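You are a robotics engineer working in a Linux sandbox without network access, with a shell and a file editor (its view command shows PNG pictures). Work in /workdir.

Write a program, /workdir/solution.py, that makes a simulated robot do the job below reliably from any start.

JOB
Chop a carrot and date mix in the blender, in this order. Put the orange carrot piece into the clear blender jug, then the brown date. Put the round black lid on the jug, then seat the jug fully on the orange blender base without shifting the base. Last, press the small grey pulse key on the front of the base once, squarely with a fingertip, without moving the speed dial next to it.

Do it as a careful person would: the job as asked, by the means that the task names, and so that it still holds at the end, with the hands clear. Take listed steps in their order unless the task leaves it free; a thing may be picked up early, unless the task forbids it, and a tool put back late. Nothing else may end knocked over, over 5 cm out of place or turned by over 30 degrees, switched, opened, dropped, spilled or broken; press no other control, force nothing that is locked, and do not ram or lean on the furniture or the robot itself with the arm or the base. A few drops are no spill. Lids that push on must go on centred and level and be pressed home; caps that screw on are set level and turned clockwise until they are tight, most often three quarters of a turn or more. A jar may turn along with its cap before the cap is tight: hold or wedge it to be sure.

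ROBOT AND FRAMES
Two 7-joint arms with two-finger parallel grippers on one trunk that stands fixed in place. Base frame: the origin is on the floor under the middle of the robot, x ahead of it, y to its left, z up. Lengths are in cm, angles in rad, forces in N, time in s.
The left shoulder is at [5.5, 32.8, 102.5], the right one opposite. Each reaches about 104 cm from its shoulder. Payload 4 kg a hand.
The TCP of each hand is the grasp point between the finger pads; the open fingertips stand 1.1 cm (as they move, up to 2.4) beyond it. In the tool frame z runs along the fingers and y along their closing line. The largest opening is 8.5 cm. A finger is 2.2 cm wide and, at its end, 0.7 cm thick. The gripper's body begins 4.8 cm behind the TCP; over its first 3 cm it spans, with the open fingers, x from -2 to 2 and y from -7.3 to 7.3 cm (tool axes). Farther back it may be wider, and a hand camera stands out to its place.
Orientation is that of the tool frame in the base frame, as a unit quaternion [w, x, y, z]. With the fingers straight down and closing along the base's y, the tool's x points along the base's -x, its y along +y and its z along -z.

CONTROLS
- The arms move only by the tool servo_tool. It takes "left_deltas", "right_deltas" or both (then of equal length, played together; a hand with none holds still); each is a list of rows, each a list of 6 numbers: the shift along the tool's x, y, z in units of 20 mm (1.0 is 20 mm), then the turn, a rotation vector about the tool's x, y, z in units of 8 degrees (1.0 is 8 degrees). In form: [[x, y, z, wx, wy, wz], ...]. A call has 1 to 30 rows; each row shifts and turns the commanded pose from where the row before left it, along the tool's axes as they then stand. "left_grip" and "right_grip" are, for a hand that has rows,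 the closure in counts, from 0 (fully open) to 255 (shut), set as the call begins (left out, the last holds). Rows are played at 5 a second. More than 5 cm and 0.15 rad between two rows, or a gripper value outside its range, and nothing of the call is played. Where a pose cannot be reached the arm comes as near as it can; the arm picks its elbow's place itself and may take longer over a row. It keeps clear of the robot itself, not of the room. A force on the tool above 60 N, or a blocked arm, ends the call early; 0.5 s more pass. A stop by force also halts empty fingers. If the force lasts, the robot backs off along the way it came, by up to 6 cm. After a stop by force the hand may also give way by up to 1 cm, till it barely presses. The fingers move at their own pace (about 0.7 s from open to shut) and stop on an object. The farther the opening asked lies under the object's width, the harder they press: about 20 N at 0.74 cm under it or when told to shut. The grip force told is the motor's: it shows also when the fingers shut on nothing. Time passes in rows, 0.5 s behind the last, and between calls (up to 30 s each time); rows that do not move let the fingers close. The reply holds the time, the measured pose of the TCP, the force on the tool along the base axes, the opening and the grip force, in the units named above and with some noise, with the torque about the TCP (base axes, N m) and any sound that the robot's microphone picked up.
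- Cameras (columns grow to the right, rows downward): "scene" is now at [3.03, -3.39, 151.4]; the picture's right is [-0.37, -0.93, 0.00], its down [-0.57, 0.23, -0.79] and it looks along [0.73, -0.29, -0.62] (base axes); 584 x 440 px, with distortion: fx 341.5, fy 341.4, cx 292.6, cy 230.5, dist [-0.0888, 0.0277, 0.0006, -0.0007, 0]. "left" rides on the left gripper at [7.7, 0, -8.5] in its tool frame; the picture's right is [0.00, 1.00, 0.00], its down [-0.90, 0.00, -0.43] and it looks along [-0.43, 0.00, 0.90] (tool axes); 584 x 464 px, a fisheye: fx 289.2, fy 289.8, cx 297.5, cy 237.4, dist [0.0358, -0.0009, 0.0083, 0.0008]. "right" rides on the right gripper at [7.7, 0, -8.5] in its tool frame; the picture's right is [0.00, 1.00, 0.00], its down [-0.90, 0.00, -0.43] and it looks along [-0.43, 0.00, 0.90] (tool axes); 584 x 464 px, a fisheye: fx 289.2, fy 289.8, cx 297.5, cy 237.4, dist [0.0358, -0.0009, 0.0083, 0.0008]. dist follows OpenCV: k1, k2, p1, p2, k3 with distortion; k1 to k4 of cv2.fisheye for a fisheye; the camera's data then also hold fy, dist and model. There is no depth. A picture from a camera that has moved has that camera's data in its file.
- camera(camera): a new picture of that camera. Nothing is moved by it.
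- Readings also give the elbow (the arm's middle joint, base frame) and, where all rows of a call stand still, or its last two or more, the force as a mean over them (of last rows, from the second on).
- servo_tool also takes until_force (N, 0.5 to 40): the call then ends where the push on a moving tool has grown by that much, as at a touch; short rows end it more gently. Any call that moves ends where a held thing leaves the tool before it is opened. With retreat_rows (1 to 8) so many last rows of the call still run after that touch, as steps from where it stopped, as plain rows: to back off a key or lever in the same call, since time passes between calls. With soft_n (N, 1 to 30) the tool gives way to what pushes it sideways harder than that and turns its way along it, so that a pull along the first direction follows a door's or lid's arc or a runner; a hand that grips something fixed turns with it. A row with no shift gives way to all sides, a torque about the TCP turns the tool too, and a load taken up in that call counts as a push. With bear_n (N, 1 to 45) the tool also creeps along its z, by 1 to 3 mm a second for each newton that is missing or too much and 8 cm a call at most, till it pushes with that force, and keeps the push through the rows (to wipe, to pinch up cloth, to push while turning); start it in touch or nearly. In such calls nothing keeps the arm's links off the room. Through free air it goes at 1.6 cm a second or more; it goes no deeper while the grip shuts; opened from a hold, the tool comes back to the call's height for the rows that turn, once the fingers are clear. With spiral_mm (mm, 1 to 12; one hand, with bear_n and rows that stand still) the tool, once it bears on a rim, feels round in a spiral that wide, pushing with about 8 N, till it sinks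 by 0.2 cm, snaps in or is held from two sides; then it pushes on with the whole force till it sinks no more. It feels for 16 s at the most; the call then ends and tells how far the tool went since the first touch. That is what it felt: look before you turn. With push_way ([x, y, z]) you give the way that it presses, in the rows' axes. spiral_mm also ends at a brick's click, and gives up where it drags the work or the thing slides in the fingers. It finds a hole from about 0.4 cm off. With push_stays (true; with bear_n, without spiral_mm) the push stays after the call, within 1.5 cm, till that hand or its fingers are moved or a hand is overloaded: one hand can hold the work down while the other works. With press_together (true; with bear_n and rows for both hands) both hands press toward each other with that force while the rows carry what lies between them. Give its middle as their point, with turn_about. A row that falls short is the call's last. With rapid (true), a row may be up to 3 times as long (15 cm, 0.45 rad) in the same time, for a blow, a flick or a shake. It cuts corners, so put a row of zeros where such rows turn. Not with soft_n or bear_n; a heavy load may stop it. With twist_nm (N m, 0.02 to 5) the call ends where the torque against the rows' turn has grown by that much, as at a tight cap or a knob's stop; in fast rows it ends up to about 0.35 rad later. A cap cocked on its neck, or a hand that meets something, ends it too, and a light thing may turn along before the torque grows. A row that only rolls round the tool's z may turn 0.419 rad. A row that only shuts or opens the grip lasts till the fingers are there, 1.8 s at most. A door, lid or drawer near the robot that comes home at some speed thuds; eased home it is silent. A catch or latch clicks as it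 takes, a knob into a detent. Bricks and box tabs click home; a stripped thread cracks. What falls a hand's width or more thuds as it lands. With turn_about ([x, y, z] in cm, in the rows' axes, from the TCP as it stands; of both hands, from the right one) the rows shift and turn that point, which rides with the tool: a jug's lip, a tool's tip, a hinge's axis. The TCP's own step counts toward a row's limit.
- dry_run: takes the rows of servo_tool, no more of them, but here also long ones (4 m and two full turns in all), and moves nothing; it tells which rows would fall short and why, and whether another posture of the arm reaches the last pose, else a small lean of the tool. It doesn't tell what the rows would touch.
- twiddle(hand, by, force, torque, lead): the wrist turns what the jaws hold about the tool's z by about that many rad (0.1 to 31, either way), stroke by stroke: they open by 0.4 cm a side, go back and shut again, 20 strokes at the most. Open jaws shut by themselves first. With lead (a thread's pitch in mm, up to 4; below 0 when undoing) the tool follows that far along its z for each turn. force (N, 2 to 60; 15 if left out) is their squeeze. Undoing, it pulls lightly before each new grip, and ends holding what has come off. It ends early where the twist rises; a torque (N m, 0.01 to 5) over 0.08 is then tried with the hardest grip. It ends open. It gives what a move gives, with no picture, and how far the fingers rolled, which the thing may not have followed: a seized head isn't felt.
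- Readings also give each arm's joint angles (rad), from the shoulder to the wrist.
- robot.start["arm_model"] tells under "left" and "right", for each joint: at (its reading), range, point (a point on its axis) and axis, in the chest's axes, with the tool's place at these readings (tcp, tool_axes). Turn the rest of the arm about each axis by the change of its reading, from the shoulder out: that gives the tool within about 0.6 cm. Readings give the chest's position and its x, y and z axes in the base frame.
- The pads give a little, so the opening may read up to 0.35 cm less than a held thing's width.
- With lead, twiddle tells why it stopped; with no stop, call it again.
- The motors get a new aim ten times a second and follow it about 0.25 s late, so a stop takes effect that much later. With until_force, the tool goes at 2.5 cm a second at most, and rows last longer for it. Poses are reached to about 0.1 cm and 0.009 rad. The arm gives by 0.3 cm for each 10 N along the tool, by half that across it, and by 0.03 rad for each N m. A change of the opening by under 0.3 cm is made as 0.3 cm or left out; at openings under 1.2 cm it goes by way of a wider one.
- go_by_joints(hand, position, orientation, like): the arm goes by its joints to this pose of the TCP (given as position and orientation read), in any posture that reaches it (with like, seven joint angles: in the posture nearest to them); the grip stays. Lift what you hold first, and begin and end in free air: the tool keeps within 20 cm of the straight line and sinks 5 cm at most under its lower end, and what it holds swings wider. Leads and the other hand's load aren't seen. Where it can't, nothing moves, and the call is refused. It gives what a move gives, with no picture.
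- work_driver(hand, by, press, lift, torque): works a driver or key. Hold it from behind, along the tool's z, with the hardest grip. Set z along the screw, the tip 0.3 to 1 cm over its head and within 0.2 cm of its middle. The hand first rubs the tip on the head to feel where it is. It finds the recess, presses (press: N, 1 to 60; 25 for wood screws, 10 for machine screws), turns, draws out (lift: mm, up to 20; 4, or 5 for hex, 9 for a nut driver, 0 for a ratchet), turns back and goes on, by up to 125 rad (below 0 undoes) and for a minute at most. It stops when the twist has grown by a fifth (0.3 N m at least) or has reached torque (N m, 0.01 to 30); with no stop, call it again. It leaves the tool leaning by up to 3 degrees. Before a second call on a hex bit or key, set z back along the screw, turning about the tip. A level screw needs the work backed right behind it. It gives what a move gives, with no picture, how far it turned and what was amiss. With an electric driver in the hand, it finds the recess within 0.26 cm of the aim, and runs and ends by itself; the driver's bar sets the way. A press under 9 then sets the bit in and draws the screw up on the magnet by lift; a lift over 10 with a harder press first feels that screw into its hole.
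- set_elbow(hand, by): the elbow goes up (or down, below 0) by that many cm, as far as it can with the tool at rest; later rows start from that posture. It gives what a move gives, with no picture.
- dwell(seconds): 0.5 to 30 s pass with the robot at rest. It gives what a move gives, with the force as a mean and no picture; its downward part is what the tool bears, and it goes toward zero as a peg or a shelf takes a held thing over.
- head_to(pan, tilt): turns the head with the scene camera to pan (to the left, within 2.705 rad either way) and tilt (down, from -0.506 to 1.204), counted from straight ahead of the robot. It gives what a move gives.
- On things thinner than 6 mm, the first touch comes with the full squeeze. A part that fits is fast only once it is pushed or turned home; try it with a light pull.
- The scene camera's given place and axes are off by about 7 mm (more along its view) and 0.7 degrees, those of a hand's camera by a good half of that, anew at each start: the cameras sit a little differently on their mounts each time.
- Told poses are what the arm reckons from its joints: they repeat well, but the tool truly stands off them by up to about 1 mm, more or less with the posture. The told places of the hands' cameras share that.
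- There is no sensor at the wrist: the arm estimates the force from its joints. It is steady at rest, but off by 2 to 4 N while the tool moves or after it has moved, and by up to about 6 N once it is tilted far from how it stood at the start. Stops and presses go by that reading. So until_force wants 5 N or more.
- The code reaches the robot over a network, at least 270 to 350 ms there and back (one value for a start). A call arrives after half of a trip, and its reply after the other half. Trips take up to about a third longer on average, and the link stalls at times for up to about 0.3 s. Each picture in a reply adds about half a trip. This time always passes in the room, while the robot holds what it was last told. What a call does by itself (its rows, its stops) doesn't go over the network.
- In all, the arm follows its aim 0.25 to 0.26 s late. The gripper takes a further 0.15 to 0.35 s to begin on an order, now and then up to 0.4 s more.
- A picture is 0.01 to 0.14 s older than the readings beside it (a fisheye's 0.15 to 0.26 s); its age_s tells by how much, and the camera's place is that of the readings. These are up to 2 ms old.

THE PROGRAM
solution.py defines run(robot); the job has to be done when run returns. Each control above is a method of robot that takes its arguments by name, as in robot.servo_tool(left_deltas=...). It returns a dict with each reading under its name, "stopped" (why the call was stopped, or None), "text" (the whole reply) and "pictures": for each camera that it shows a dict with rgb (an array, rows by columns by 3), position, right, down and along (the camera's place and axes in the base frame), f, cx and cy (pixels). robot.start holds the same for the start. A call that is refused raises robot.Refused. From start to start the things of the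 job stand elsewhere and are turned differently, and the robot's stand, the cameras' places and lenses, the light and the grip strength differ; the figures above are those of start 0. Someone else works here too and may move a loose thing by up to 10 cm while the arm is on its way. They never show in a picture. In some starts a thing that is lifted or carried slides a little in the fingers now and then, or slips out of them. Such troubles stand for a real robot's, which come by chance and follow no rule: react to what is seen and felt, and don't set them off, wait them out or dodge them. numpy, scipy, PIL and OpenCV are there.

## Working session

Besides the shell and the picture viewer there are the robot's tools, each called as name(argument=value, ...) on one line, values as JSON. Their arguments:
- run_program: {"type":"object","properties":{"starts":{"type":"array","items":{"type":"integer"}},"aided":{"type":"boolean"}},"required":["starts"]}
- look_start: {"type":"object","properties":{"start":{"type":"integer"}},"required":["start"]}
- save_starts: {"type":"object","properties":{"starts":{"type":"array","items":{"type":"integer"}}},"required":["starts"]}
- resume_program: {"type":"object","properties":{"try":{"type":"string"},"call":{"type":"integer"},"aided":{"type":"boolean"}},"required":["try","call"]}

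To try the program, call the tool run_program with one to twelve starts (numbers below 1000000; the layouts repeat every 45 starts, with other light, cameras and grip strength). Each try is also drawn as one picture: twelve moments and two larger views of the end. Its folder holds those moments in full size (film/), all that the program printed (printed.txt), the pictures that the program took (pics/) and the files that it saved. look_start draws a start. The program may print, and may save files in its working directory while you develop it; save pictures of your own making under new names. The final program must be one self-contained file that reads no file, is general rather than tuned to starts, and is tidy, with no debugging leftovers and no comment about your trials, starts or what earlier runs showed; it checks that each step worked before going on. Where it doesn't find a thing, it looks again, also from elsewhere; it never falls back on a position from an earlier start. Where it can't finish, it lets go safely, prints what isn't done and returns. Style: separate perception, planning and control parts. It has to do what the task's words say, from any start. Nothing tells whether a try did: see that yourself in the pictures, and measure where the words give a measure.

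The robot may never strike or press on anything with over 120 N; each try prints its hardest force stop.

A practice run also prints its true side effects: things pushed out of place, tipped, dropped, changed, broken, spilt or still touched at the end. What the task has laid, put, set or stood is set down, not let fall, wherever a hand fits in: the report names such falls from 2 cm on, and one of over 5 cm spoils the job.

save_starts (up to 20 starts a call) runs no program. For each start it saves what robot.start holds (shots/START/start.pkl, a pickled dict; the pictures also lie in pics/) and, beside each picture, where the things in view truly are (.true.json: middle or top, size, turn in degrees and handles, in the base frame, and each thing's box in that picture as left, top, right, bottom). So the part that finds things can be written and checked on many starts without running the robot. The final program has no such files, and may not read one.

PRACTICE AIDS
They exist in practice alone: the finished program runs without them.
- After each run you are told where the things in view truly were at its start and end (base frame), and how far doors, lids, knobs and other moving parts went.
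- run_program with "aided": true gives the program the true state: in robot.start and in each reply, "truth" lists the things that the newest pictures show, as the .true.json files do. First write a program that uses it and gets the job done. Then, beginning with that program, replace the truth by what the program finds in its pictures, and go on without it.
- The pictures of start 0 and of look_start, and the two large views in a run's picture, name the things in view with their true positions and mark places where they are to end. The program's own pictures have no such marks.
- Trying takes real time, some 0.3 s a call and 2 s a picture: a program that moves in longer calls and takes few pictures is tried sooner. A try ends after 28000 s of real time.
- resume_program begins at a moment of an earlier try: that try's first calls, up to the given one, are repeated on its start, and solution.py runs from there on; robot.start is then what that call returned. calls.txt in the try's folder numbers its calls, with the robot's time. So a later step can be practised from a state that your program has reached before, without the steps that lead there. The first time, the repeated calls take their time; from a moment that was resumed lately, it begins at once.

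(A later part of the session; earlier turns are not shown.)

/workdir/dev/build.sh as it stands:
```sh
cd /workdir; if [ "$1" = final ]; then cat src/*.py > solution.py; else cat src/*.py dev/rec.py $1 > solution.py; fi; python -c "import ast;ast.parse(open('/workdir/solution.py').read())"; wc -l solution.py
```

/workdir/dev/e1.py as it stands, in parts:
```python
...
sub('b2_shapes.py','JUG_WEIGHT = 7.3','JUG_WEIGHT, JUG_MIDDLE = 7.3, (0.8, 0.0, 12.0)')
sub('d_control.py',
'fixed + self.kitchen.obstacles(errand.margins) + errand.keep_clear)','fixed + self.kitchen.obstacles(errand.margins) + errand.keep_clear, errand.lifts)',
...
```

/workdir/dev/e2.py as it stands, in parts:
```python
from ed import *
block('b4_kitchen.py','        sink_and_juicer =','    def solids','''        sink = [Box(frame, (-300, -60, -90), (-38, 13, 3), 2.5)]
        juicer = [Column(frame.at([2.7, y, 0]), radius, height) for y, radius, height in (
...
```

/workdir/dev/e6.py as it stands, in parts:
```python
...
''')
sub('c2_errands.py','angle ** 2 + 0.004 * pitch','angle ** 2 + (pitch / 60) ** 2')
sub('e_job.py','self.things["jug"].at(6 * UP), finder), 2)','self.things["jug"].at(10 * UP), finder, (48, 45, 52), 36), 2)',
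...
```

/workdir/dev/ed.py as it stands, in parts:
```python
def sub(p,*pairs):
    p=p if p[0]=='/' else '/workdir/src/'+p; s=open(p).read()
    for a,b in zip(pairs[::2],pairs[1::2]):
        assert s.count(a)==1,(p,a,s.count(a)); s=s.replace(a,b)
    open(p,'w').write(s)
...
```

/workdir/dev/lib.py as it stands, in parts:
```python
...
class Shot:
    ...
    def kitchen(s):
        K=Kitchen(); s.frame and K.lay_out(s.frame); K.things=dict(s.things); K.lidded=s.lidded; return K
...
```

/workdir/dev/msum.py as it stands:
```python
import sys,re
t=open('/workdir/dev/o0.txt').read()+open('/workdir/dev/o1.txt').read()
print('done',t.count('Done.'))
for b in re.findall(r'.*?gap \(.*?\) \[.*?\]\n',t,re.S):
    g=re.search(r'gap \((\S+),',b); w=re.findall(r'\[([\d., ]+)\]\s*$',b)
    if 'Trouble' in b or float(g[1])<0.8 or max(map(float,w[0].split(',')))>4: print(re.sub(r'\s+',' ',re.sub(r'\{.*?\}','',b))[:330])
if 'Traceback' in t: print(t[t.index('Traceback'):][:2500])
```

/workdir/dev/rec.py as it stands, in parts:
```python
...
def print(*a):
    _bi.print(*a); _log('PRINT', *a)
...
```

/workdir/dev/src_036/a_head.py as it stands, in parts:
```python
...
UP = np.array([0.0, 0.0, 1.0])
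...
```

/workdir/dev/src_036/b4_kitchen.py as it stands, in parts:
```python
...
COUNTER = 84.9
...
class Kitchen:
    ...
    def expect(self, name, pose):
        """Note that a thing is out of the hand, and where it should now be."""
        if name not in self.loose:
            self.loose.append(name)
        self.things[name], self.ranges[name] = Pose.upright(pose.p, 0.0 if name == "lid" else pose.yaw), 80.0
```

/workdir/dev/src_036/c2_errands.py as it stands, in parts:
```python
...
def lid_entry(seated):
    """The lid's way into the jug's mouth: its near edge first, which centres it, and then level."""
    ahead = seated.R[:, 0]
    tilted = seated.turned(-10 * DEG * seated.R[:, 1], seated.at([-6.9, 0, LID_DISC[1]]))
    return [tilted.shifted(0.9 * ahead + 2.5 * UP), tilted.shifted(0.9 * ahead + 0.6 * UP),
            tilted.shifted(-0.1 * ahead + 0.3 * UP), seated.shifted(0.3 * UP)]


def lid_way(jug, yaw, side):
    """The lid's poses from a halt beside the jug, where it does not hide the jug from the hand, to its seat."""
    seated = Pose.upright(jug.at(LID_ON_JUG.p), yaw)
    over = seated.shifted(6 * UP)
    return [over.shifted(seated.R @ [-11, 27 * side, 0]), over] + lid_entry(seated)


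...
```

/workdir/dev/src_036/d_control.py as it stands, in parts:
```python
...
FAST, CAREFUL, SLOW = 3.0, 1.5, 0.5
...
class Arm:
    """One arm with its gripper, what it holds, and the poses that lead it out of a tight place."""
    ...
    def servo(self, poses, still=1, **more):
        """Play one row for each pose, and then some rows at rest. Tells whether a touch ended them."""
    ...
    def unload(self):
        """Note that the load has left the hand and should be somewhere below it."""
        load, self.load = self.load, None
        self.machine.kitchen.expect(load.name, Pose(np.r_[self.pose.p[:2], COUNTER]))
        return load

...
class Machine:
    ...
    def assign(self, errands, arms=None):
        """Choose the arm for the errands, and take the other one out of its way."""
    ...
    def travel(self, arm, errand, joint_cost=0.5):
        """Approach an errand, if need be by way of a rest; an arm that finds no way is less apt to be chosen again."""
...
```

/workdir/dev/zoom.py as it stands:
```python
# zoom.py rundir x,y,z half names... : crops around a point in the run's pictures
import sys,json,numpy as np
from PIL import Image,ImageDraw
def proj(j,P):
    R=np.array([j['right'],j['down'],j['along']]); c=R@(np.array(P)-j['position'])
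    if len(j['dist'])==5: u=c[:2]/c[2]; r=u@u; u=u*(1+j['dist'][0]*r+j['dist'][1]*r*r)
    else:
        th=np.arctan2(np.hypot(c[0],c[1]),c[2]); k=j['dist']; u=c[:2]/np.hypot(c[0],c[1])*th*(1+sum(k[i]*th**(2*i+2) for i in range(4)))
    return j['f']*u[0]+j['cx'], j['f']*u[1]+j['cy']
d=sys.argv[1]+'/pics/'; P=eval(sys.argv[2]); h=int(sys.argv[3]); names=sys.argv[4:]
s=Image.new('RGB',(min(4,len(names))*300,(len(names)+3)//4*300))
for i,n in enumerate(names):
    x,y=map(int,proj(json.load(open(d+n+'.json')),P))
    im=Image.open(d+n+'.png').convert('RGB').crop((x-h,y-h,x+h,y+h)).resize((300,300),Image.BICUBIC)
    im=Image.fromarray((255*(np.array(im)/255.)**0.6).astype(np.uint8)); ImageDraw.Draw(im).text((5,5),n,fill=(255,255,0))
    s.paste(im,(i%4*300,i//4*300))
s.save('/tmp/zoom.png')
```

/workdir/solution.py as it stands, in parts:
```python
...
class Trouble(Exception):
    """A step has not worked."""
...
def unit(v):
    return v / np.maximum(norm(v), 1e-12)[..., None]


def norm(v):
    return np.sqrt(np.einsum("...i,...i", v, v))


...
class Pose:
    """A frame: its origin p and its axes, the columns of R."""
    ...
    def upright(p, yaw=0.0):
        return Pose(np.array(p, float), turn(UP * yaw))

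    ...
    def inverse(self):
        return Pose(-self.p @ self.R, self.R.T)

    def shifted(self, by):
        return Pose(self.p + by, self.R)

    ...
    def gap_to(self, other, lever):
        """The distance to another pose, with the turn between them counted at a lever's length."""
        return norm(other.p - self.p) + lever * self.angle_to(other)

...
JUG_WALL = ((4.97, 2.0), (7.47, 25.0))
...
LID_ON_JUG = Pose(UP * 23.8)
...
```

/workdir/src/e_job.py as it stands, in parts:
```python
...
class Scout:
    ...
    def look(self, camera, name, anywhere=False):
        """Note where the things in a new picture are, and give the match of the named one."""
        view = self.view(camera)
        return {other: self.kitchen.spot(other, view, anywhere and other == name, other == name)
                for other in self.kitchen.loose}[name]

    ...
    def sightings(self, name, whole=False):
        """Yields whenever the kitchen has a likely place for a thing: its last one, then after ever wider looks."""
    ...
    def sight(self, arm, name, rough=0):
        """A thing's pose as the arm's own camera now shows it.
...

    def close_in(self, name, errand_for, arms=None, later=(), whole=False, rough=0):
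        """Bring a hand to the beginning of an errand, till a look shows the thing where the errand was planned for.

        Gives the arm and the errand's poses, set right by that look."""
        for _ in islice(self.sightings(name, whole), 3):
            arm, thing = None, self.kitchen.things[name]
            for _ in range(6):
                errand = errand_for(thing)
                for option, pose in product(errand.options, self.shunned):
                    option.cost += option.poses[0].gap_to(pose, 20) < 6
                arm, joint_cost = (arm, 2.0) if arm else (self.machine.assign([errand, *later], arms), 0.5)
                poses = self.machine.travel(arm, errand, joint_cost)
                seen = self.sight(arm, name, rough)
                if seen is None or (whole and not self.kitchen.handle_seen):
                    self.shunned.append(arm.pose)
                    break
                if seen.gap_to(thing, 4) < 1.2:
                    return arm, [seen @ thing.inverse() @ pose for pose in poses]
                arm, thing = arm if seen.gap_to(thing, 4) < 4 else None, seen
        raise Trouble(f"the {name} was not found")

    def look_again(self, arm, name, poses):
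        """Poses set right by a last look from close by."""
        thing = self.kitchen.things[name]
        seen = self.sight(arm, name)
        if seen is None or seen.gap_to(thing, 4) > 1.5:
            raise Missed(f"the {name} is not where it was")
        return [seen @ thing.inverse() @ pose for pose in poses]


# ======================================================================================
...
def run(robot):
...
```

View /tmp/z2.png

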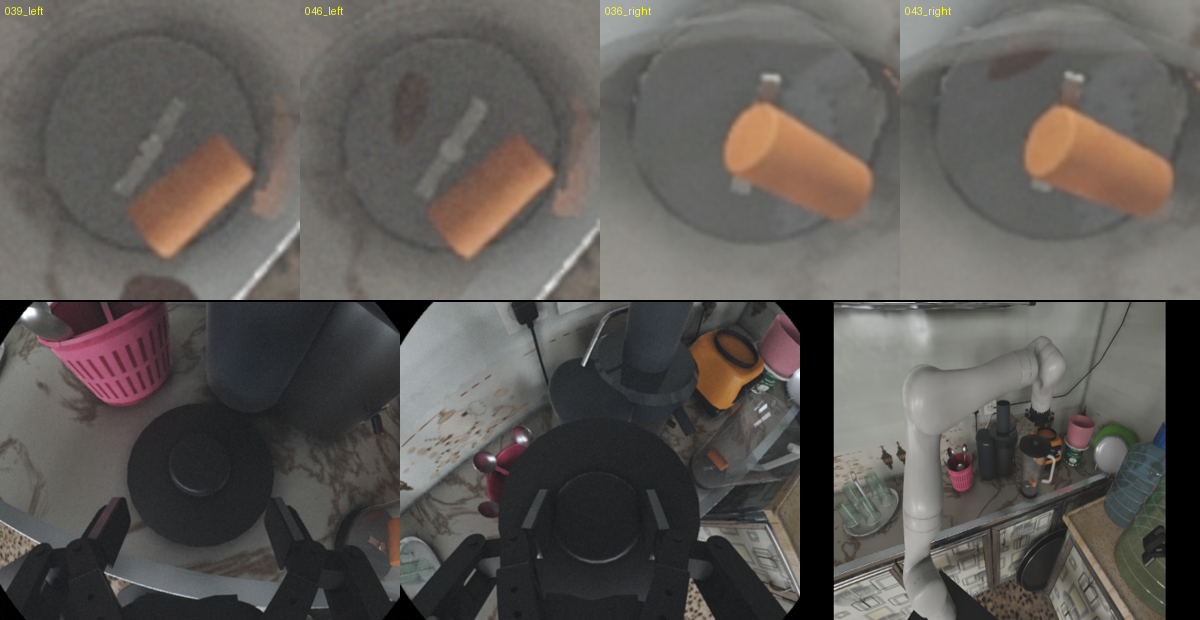

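```bash
cd /workdir/dev && cat > /tmp/e3.py <<'EOF'
from ed import *
sub('d_control.py',
'''        self.machine.kitchen.expect(load.name, Pose(np.r_[self.pose.p[:2], COUNTER]))
''',
'''        self.machine.kitchen.expect_below(load.name, self.pose.p)
''')
sub('b4_kitchen.py',
'''        self.things[name], self.ranges[name] = Pose.upright(pose.p, 0.0 if name == "lid" else pose.yaw), 80.0
''',
'''        self.things[name], self.ranges[name] = Pose.upright(pose.p, 0.0 if name == "lid" else pose.yaw), 80.0

    def expect_below(self, name, place):
        """Note that a thing has come down from a place: to the counter's level, unless the jug has caught its lid."""
        if name == "lid" and norm((place - self.things["jug"].p)[:2]) < JUG_WALL[1][0]:
            self.expect(name, self.things["jug"] @ LID_ON_JUG)
        else:
            self.expect(name, Pose(np.r_[place[:2], COUNTER]))
''')
s=open('/workdir/src/e_job.py').read()
a=s.index('    def close_in(self'); b=s.index('    def look_again(self')
s=s[:a]+'''    def close_in(self, name, errand_for, arms=None, later=(), whole=False, rough=0):
        """Bring a hand to the beginning of an errand, till a look shows the thing where the errand was planned for.

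        Gives the arm and the errand's poses, set right by that look. A place out of reach is looked at anew."""
        def approach(thing, arm=None):
            for _ in range(6):
                errand = errand_for(thing)
                for option, pose in product(errand.options, self.shunned):
                    option.cost += option.poses[0].gap_to(pose, 20) < 6
                arm, joint_cost = (arm, 2.0) if arm else (self.machine.assign([errand, *later], arms), 0.5)
                poses = self.machine.travel(arm, errand, joint_cost)
                seen = self.sight(arm, name, rough)
                if seen is None or (whole and not self.kitchen.handle_seen):
                    self.shunned.append(arm.pose)
                    break
                if seen.gap_to(thing, 4) < 1.2:
                    return arm, [seen @ thing.inverse() @ pose for pose in poses]
                arm, thing = arm if seen.gap_to(thing, 4) < 4 else None, seen
            return None

        trouble = Trouble(f"the {name} was not found")
        for _ in islice(self.sightings(name, whole), 3):
            try:
                if arrival := approach(self.kitchen.things[name]):
                    return arrival
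            except OutOfReach as no_room:
                trouble = no_room
        raise trouble

'''+s[b:]
open('/workdir/src/e_job.py','w').write(s)
EOF
./py /tmp/e3.py; cd ..; grep -n "^JUG_WALL\|^LID_ON_JUG" src/*.py; awk 'length>120{print FILENAME": "FNR}' src/*.py
cat > dev/x6.py <<'EOF'


# fault injection: the lid is let go over or beside the jug's mouth
_done = set(); _rng = np.random.default_rng()
_mv = Arm.move
def _move(self, poses, step=FAST, until_force=None):
    l = self.load; K = self.machine.kitchen
    if l and l.name == 'lid' and 'lid' not in _done and norm((poses[-1].p - K.things['jug'].p)[:2]) < 3:
        _done.add('lid')
        off = float(_rng.choice([0, 1.5, 3, 5, 7.5, 10])); print('INJECT lid drop, off', off)
        way = unit((self.pose.p - poses[-1].p) * [1, 1, 0])
        _mv(self, [poses[-1].shifted(off * way)], step)
        self.servo([], 5, **{self.side + '_grip': 0}); self.servo([], 7, **{self.side + '_grip': 255})
    return _mv(self, poses, step, until_force)
Arm.move = _move
EOF
sh dev/mall.sh >/dev/null; python dev/msum.py | tail -5
```

```text
src/b2_shapes.py:18:JUG_WALL = ((4.97, 2.0), (7.47, 25.0))
src/b2_shapes.py:33:LID_ON_JUG = Pose(UP * 23.8)
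done 45
```

```bash
cd /workdir && sh dev/build.sh dev/x6.py
```

```text
2278 solution.py
```

run_program(starts=[450441,450489,450395,450348,450059,450521], aided=true)

```text
start 450441: the program ran to its end; ended at 323 s after 130 calls; force stops 0; side effects: blender lid was let fall 4 cm into its place; picture: runs/037_start450441/film.png
truly, at the start (base frame, cm): carrot piece middle [31.2, 50.0, 86.3], turned -131.0 degrees; blender jar middle [68.0, 18.7, 97.5], turned -176.0 degrees; date middle [21.0, 55.1, 85.8], turned -104.0 degrees; blender lid middle [51.3, 35.5, 87.5], turned -131.0 degrees; blender jar mouth top [67.9, 21.0, 109.9], turned -176.0 degrees; blender drive top [96.2, 21.4, 101.5], turned -41.0 degrees; blender pulse key middle [92.3, 10.9, 96.4], slid to -0.0 (shut 0.0, open 0.4); blender speed dial middle [87.2, 14.5, 95.7], turned to 0.0 degrees (shut 0.0, open 100.0); lid middle [37.8, -45.1, 117.3], turned -101.0 degrees; 20 litre water bottle middle [53.5, -36.3, 111.0], turned -131.0 degrees; dish liquid bottle middle [37.8, -45.1, 102.9], turned -101.0 degrees; steel table spoon middle [49.0, 55.6, 94.1], turned 49.0 degrees; steel table spoon middle [55.3, 55.1, 94.1], turned 121.0 degrees; steel table spoon middle [47.8, 61.7, 94.1], turned -23.0 degrees; cutlery basket middle [52.6, 59.7, 91.5], turned -131.0 degrees; steel table spoon middle [57.6, 60.8, 94.0], turned -167.0 degrees
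truly, at the end (base frame, cm): carrot piece middle [94.0, 23.7, 105.7], turned 140.0 degrees; blender jar middle [95.2, 19.3, 114.0], turned 160.0 degrees; date middle [97.6, 24.9, 104.0], turned 151.0 degrees; blender lid middle [95.9, 21.6, 127.8], turned -176.0 degrees; blender pulse key middle [92.3, 10.9, 96.4], slid to -0.0 (shut 0.0, open 0.4); blender speed dial middle [87.2, 14.5, 95.7], turned to 0.0 degrees (shut 0.0, open 100.0); lid middle [37.8, -45.1, 117.3], turned -101.0 degrees; 20 litre water bottle middle [53.5, -36.3, 111.0], turned -131.0 degrees; dish liquid bottle middle [37.8, -45.1, 102.9], turned -101.0 degrees; blender beater middle [95.9, 21.5, 104.5], turned to 9112.5 degrees (shut 0.0, open 360.0); juicer switch middle [74.2, 34.0, 91.5], turned to -0.0 degrees (shut 0.0, open 44.0); 10 litre water bottle middle [75.6, -27.8, 108.0], turned -131.0 degrees; blender middle [96.1, 21.3, 93.9], turned -41.0 degrees; small pail middle [107.3, 2.3, 103.0], turned -131.0 degrees; centrifugal juicer middle [71.6, 43.9, 102.9], turned -41.0 degrees; milk powder tin middle [107.3, 2.3, 90.7], turned -81.0 degrees
truly, parts that move: blender pulse key slides from 0 (shut) to 4 (open) mm: -0 at the start, -0 to 3.9 on the way, -0 at the end; blender speed dial turns from 0 (shut) to 100 (open) degrees: 0 at the start, 0 to 0 on the way, 0 at the end; juicer switch turns from 0 (shut) to 44 (open) degrees: -0 at the start, -0 to -0 on the way, -0 at the end; blender beater turns from 0 (shut) to 360 (open) degrees: -0 at the start, -0 to 9112.5 on the way, 9112.5 at the end
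Trouble: the fingers missed the lid.
INJECT lid drop, off 3.0
Trouble: the lid slipped out of the fingers.
Done.
t 322 real 609 cpu 32 pics 34

start 450489: the program ran to its end; ended at 309 s after 121 calls; force stops 0; side effects: none; picture: runs/037_start450489/film.png
truly, at the start (base frame, cm): carrot piece middle [60.5, 9.0, 86.3], turned -176.0 degrees; blender jar middle [64.9, -39.1, 97.5], turned 139.0 degrees; date middle [68.1, 4.9, 85.8], turned 105.0 degrees; blender lid middle [64.7, -15.5, 87.5], turned -176.0 degrees; blender jar mouth top [66.4, -37.4, 109.9], turned 139.0 degrees; blender drive top [87.0, -56.9, 101.5], turned -86.0 degrees; blender speed dial middle [75.7, -55.6, 95.7], turned to 0.0 degrees (shut 0.0, open 100.0); blender beater middle [66.4, -37.4, 88.0], turned to -0.0 degrees (shut 0.0, open 360.0); faceted water tumbler middle [69.1, 47.7, 93.8], turned -176.0 degrees; 20 litre water bottle middle [16.1, -68.3, 111.0], turned -176.0 degrees; faceted water tumbler middle [70.6, 57.6, 93.8], turned -176.0 degrees
truly, at the end (base frame, cm): carrot piece middle [89.2, -58.2, 105.0], turned 145.0 degrees; blender jar middle [85.4, -58.6, 114.0], turned 141.0 degrees; date middle [88.5, -54.6, 104.5], turned -98.0 degrees; blender lid middle [86.9, -56.7, 127.8], turned 155.0 degrees; blender pulse key middle [76.8, -61.7, 96.4], slid to -0.0 (shut 0.0, open 0.4); blender speed dial middle [75.7, -55.6, 95.7], turned to 0.0 degrees (shut 0.0, open 100.0); blender beater middle [86.9, -56.9, 104.5], turned to -64.6 degrees (shut 0.0, open 360.0); juicer switch middle [80.1, -32.5, 91.5], turned to -0.0 degrees (shut 0.0, open 44.0); blender middle [86.9, -56.9, 93.9], turned -86.0 degrees; centrifugal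 juicer middle [85.1, -23.6, 102.9], turned -86.0 degrees; faceted water tumbler middle [69.1, 47.7, 93.8], turned -176.0 degrees; small pail middle [81.6, -78.4, 103.0], turned -176.0 degrees; 10 litre water bottle middle [37.9, -77.7, 108.0], turned -176.0 degrees; faceted water tumbler middle [70.6, 57.6, 93.8], turned -176.0 degrees
truly, parts that move: blender speed dial turns from 0 (shut) to 100 (open) degrees: 0 at the start, 0 to 0 on the way, 0 at the end; blender beater turns from 0 (shut) to 360 (open) degrees: -0 at the start, -66.3 to -0 on the way, -64.6 at the end; juicer switch turns from 0 (shut) to 44 (open) degrees: -0 at the start, -0 to -0 on the way, -0 at the end; blender pulse key slides from 0 (shut) to 4 (open) mm: -0 at the start, -0 to 4 on the way, -0 at the end
INJECT lid drop, off 5.0
Trouble: the lid slipped out of the fingers.
Done.
t 309 real 570 cpu 32 pics 30

start 450395: the program ran to its end; ended at 321 s after 135 calls; force stops 0; side effects: none; picture: runs/037_start450395/film.png
truly, at the start (base frame, cm): carrot piece middle [27.2, 49.5, 86.3], turned -128.0 degrees; blender jar middle [65.6, 20.2, 97.5], turned -173.0 degrees; date middle [25.5, 56.5, 85.8], turned -130.0 degrees; blender lid middle [48.0, 36.1, 87.5], turned -128.0 degrees; blender jar mouth top [65.3, 22.4, 109.9], turned -173.0 degrees; blender drive top [93.6, 24.4, 101.5], turned -38.0 degrees; blender speed dial middle [85.0, 17.0, 95.7], turned to 0.0 degrees (shut 0.0, open 100.0); lid middle [38.8, -45.1, 117.3], turned -98.0 degrees; 20 litre water bottle middle [54.1, -35.5, 111.0], turned -128.0 degrees; dish liquid bottle middle [38.8, -45.1, 102.9], turned -98.0 degrees; steel table spoon middle [44.7, 56.0, 94.1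], turned 52.0 degrees; steel table spoon middle [50.9, 55.9, 94.1], turned 124.0 degrees; steel table spoon middle [43.1, 62.1, 94.1], turned -20.0 degrees; steel table spoon middle [53.0, 61.7, 94.0], turned -164.0 degrees; cutlery basket middle [48.0, 60.3, 91.5], turned -128.0 degrees; centrifugal juicer middle [67.8, 45.5, 102.9], turned -38.0 degrees
truly, at the end (base frame, cm): carrot piece middle [95.4, 25.9, 105.0], turned -151.0 degrees; blender jar middle [92.9, 22.2, 114.0], turned 177.0 degrees; blender lid middle [93.1, 24.4, 127.8], turned -150.0 degrees; blender jar mouth top [93.1, 24.4, 126.5], turned 177.0 degrees; blender pulse key middle [90.2, 13.7, 96.4], slid to -0.0 (shut 0.0, open 0.4); blender speed dial middle [85.0, 17.0, 95.7], turned to 0.0 degrees (shut 0.0, open 100.0); lid middle [38.8, -45.1, 117.3], turned -98.0 degrees; 20 litre water bottle middle [54.1, -35.5, 111.0], turned -128.0 degrees; dish liquid bottle middle [38.8, -45.1, 102.9], turned -98.0 degrees; juicer switch middle [71.0, 35.8, 91.5], turned to -0.0 degrees (shut 0.0, open 44.0); blender middle [93.5, 24.3, 93.9], turned -38.0 degrees; 10 litre water bottle middle [75.7, -25.8, 108.0], turned -128.0 degrees; small pail middle [105.7, 5.9, 103.0], turned -128.0 degrees; centrifugal juicer middle [67.8, 45.5, 102.9], turned -38.0 degrees; deep plastic bowl middle [67.6, -57.0, 115.4], turned -128.0 degrees; milk powder tin middle [105.7, 5.9, 90.7], turned -78.0 degrees
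truly, parts that move: blender speed dial turns from 0 (shut) to 100 (open) degrees: 0 at the start, 0 to 0 on the way, 0 at the end; juicer switch turns from 0 (shut) to 44 (open) degrees: -0 at the start, -0 to -0 on the way, -0 at the end; blender beater turns from 0 (shut) to 360 (open) degrees: -0 at the start, -51.1 to 9144.7 on the way, 9144.7 at the end; blender pulse key slides from 0 (shut) to 4 (open) mm: -0 at the start, -0 to 4 on the way, -0 at the end
INJECT lid drop, off 0.0
Trouble: the lid slipped out of the fingers.
Done.
t 320 real 589 cpu 27 pics 31

start 450348: the program ran to its end; ended at 332 s after 131 calls; force stops 0; side effects: blender lid was let fall 5 cm into its place; picture: runs/037_start450348/film.png
truly, at the start (base frame, cm): carrot piece middle [61.1, 12.8, 86.3], turned -173.0 degrees; blender jar middle [67.5, -35.1, 97.5], turned 142.0 degrees; date middle [67.5, 9.1, 85.8], turned 10.0 degrees; blender lid middle [66.3, -11.4, 87.5], turned -173.0 degrees; blender jar mouth top [68.9, -33.3, 109.9], turned 142.0 degrees; blender drive top [90.2, -51.9, 101.5], turned -83.0 degrees; blender pulse key middle [80.2, -57.1, 96.4], slid to -0.0 (shut 0.0, open 0.4); blender speed dial middle [78.9, -51.0, 95.7], turned to 0.0 degrees (shut 0.0, open 100.0); 20 litre water bottle middle [19.8, -66.2, 111.0], turned -173.0 degrees; faceted water tumbler middle [68.2, 51.9, 93.8], turned -173.0 degrees; blender beater middle [68.9, -33.3, 88.0], turned to -0.0 degrees (shut 0.0, open 360.0); 10 litre water bottle middle [42.0, -74.7, 108.0], turned -173.0 degrees
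truly, at the end (base frame, cm): carrot piece middle [88.4, -50.0, 105.0], turned 127.0 degrees; blender jar middle [88.8, -53.9, 114.0], turned 146.0 degrees; date middle [89.8, -56.1, 104.4], turned -175.0 degrees; blender lid middle [90.2, -51.9, 127.8], turned -169.0 degrees; blender jar mouth top [90.0, -52.0, 126.5], turned 146.0 degrees; blender drive top [90.2, -51.9, 101.5], turned -83.0 degrees; blender pulse key middle [80.2, -57.1, 96.4], slid to -0.0 (shut 0.0, open 0.4); blender speed dial middle [78.9, -51.0, 95.7], turned to 0.0 degrees (shut 0.0, open 100.0); juicer switch middle [82.3, -27.8, 91.5], turned to -0.0 degrees (shut 0.0, open 44.0); blender beater middle [90.0, -52.0, 104.5], turned to 10519.8 degrees (shut 0.0, open 360.0); centrifugal juicer middle [87.0, -18.8, 102.9], turned -83.0 degrees; blender middle [90.1, -51.9, 93.9], turned -83.0 degrees; faceted water tumbler middle [68.2, 51.9, 93.8], turned -173.0 degrees; steel table spoon middle [82.4, 0.5, 94.1], turned 79.0 degrees; small pail middle [85.6, -73.6, 103.0], turned -173.0 degrees; 10 litre water bottle middle [42.0, -74.7, 108.0], turned -173.0 degrees
truly, parts that move: blender pulse key slides from 0 (shut) to 4 (open) mm: -0 at the start, -0 to 4 on the way, -0 at the end; blender speed dial turns from 0 (shut) to 100 (open) degrees: 0 at the start, 0 to 0 on the way, 0 at the end; blender beater turns from 0 (shut) to 360 (open) degrees: -0 at the start, -0 to 10519.8 on the way, 10519.8 at the end; juicer switch turns from 0 (shut) to 44 (open) degrees: -0 at the start, -0 to -0 on the way, -0 at the end
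INJECT lid drop, off 0.0
Trouble: the lid slipped out of the fingers.
Done.
t 331 real 608 cpu 32 pics 35

start 450059: the program ran to its end; ended at 328 s after 131 calls; force stops 0; side effects: none; picture: runs/037_start450059/film.png
truly, at the start (base frame, cm): carrot piece middle [58.8, 11.7, 86.3], turned -174.0 degrees; blender jar middle [64.8, -36.2, 97.5], turned 141.0 degrees; date middle [64.2, 22.8, 85.8], turned 99.0 degrees; blender lid middle [60.9, -12.7, 87.5], turned 6.0 degrees; blender drive top [87.3, -53.3, 101.5], turned -84.0 degrees; blender pulse key middle [77.3, -58.4, 96.4], slid to -0.0 (shut 0.0, open 0.4); blender speed dial middle [76.0, -52.3, 95.7], turned to 0.0 degrees (shut 0.0, open 100.0); faceted water tumbler middle [66.1, 50.7, 93.8], turned -174.0 degrees; blender beater middle [66.2, -34.5, 88.0], turned to -0.0 degrees (shut 0.0, open 360.0); 20 litre water bottle middle [16.9, -67.0, 111.0], turned -174.0 degrees; 10 litre water bottle middle [39.0, -75.6, 108.0], turned -174.0 degrees; faceted water tumbler middle [75.2, 46.5, 93.8], turned -174.0 degrees; faceted water tumbler middle [67.3, 60.6, 93.8], turned -174.0 degrees
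truly, at the end (base frame, cm): carrot piece middle [85.2, -52.0, 105.0], turned 142.0 degrees; blender jar middle [86.2, -55.3, 114.0], turned 143.0 degrees; date middle [91.0, -55.3, 104.1], turned 56.0 degrees; blender lid middle [87.8, -53.4, 127.8], turned 7.0 degrees; blender jar mouth top [87.6, -53.5, 126.5], turned 143.0 degrees; blender drive top [87.3, -53.3, 101.5], turned -84.0 degrees; blender pulse key middle [77.3, -58.4, 96.4], slid to -0.0 (shut 0.0, open 0.4); blender speed dial middle [76.0, -52.3, 95.7], turned to 0.0 degrees (shut 0.0, open 100.0); juicer switch middle [79.7, -29.1, 91.5], turned to -0.0 degrees (shut 0.0, open 44.0); blender beater middle [87.6, -53.5, 104.5], turned to 14465.7 degrees (shut 0.0, open 360.0); centrifugal juicer middle [84.4, -20.1, 102.9], turned -84.0 degrees; blender middle [87.2, -53.3, 93.9], turned -84.0 degrees; faceted water tumbler middle [66.1, 50.7, 93.8], turned -174.0 degrees; steel table spoon middle [80.0, -0.8, 94.1], turned 78.0 degrees; faceted water tumbler middle [75.2, 46.5, 93.8], turned -174.0 degrees; small pail middle [82.6, -74.9, 103.0], turned -174.0 degrees
truly, parts that move: blender pulse key slides from 0 (shut) to 4 (open) mm: -0 at the start, -0 to 4 on the way, -0 at the end; blender speed dial turns from 0 (shut) to 100 (open) degrees: 0 at the start, 0 to 0 on the way, 0 at the end; blender beater turns from 0 (shut) to 360 (open) degrees: -0 at the start, -35.3 to 14465.7 on the way, 14465.7 at the end; juicer switch turns from 0 (shut) to 44 (open) degrees: -0 at the start, -0 to -0 on the way, -0 at the end
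INJECT lid drop, off 0.0
Trouble: the lid slipped out of the fingers.
Done.
t 328 real 617 cpu 31 pics 31

start 450521: the program ran to its end; ended at 534 s after 138 calls; force stops 0; side effects: blender lid was dropped, not set down; picture: runs/037_start450521/film.png
truly, at the start (base frame, cm): carrot piece middle [51.1, -37.5, 86.3], turned 139.0 degrees; blender jar middle [20.1, -74.5, 97.5], turned 94.0 degrees; date middle [58.2, -43.9, 85.8], turned -136.0 degrees; blender lid middle [36.8, -57.7, 87.5], turned 139.0 degrees; blender jar mouth top [22.4, -74.3, 109.9], turned 94.0 degrees; blender drive top [23.0, -102.6, 101.5], turned -131.0 degrees; blender speed dial middle [16.0, -93.7, 95.7], turned to 0.0 degrees (shut 0.0, open 100.0); steel table spoon middle [56.9, -55.3, 94.1], turned -41.0 degrees; steel table spoon middle [63.0, -53.9, 94.1], turned -113.0 degrees; steel table spoon middle [56.5, -61.5, 94.1], turned 31.0 degrees; steel table spoon middle [66.1, -59.2, 94.0], turned 175.0 degrees; cutlery basket middle [61.0, -58.8, 91.5], turned 139.0 degrees; steel table spoon middle [62.1, -63.8, 94.0], turned 103.0 degrees; faceted water tumbler middle [87.8, -25.8, 93.8], turned 139.0 degrees; faceted water tumbler middle [84.7, -16.3, 93.8], turned 139.0 degrees
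truly, at the end (base frame, cm): carrot piece middle [24.1, -72.8, 88.5], turned 74.0 degrees; blender jar middle [20.1, -74.5, 97.5], turned 94.0 degrees; date middle [23.8, -76.4, 87.6], turned -18.0 degrees; blender lid middle [46.6, -46.9, 87.6], turned 90.0 degrees; steel table spoon middle [56.9, -55.3, 94.1], turned -41.0 degrees; steel table spoon middle [56.5, -61.5, 94.1], turned 31.0 degrees; steel table spoon middle [63.0, -53.9, 94.1], turned -113.0 degrees; cutlery basket middle [61.0, -58.8, 91.5], turned 139.0 degrees; steel table spoon middle [62.1, -63.8, 94.0], turned 103.0 degrees; steel table spoon middle [66.1, -59.2, 94.0], turned 175.0 degrees; centrifugal juicer middle [45.3, -77.9, 102.9], turned -131.0 degrees; juicer switch middle [35.5, -80.6, 91.5], turned to -0.0 degrees (shut 0.0, open 44.0); centrifugal juicer cord middle [62.9, -82.1, 93.5]
truly, parts that move: blender speed dial turns from 0 (shut) to 100 (open) degrees: 0 at the start, 0 to 0 on the way, 0 at the end; tin low cupboard door turns from 0 (shut) to 100 (open) degrees: 0 at the start, 0 to 0 on the way, 0 at the end; juicer switch turns from 0 (shut) to 44 (open) degrees: -0 at the start, -0 to -0 on the way, -0 at the end; blender beater turns from 0 (shut) to 360 (open) degrees: -0 at the start, -116 to -0 on the way, -115 at the end; blender pulse key slides from 0 (shut) to 4 (open) mm: -0 at the start, -0 to -0 on the way, -0 at the end
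INJECT lid drop, off 7.5
Trouble: the lid slipped out of the fingers.
Trouble: the lid was not found.
Trouble: the lid was not found.
Trouble: the lid was not found.
Trouble: the lid was not found.
Trouble: the lid was not found.
Trouble: neither arm finds room for it.
Trouble: the lid was not found.
Not done: put the lid on; seat the jug on the base; press the pulse key; take the hand away.
t 533 real 1014 cpu 266 pics 57
```

```bash
cd /workdir
python - <<'EOF'
import glob,json,numpy as np,subprocess
d='runs/037_start450521'; P=np.array([46.6,-46.9,87.6]); L=[]
for f in sorted(glob.glob(d+'/pics/*t.json')):
    n=f.split('/')[-1][:-5]; j=json.load(open(f)); v=P-j['position']
    if int(n[:3])>80 and v@j['along']/np.linalg.norm(v)>0.85: L.append((np.linalg.norm(v),n))
L.sort(); subprocess.run(['python','dev/zoom.py',d,'46.6,-46.9,87.6','100']+[n for _,n in L[:4]])
EOF
cd dev && cat > /tmp/e4.py <<'EOF'
from ed import *
sub('c2_errands.py', '''    over = seated.shifted(6 * UP)
    return [over.shifted(seated.R @ [-11, 27 * side, 0]), over] + lid_entry(seated)''',
'''    return [seated.shifted(seated.R @ [-11, 27 * side, 6]), seated.shifted(4.5 * UP)] + lid_entry(seated)''')
EOF
./py /tmp/e4.py; cd ..; sh dev/build.sh final; sh dev/mall.sh >/dev/null; python dev/msum.py | tail -5
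```

```text
2166 solution.py
done 45
```

View /tmp/zoom.png

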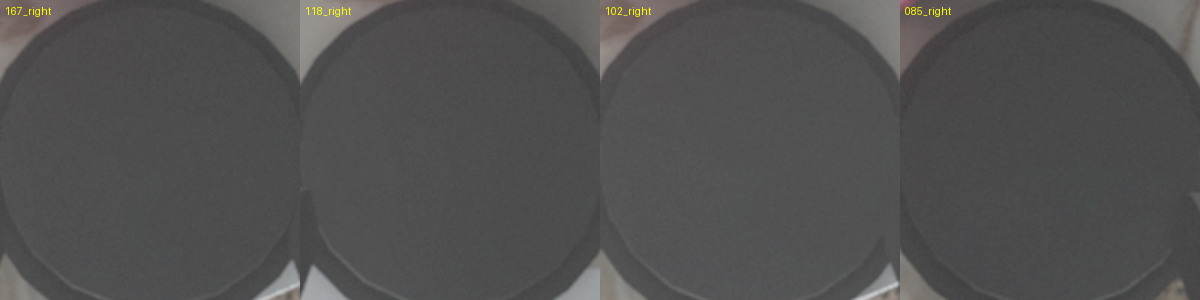

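```bash
cd /workdir && md5sum solution.py && cat src/*.py | md5sum; grep -c -i -E "truth|inject|pickle|open\(" solution.py; awk 'length>120' solution.py | wc -l; rm -rf dev/src_038; cp -r src dev/src_038; python -c "
print([s%45 for s in [700011,700123,700218,700337,700445,700556,700667,700778,700857,700912,701034,701152]])"
```

```text
86bb27a088439b62421f2acb0b9ce4c0  solution.py
86bb27a088439b62421f2acb0b9ce4c0  -
0
0
[36, 13, 18, 2, 20, 41, 17, 38, 27, 37, 24, 7]
```

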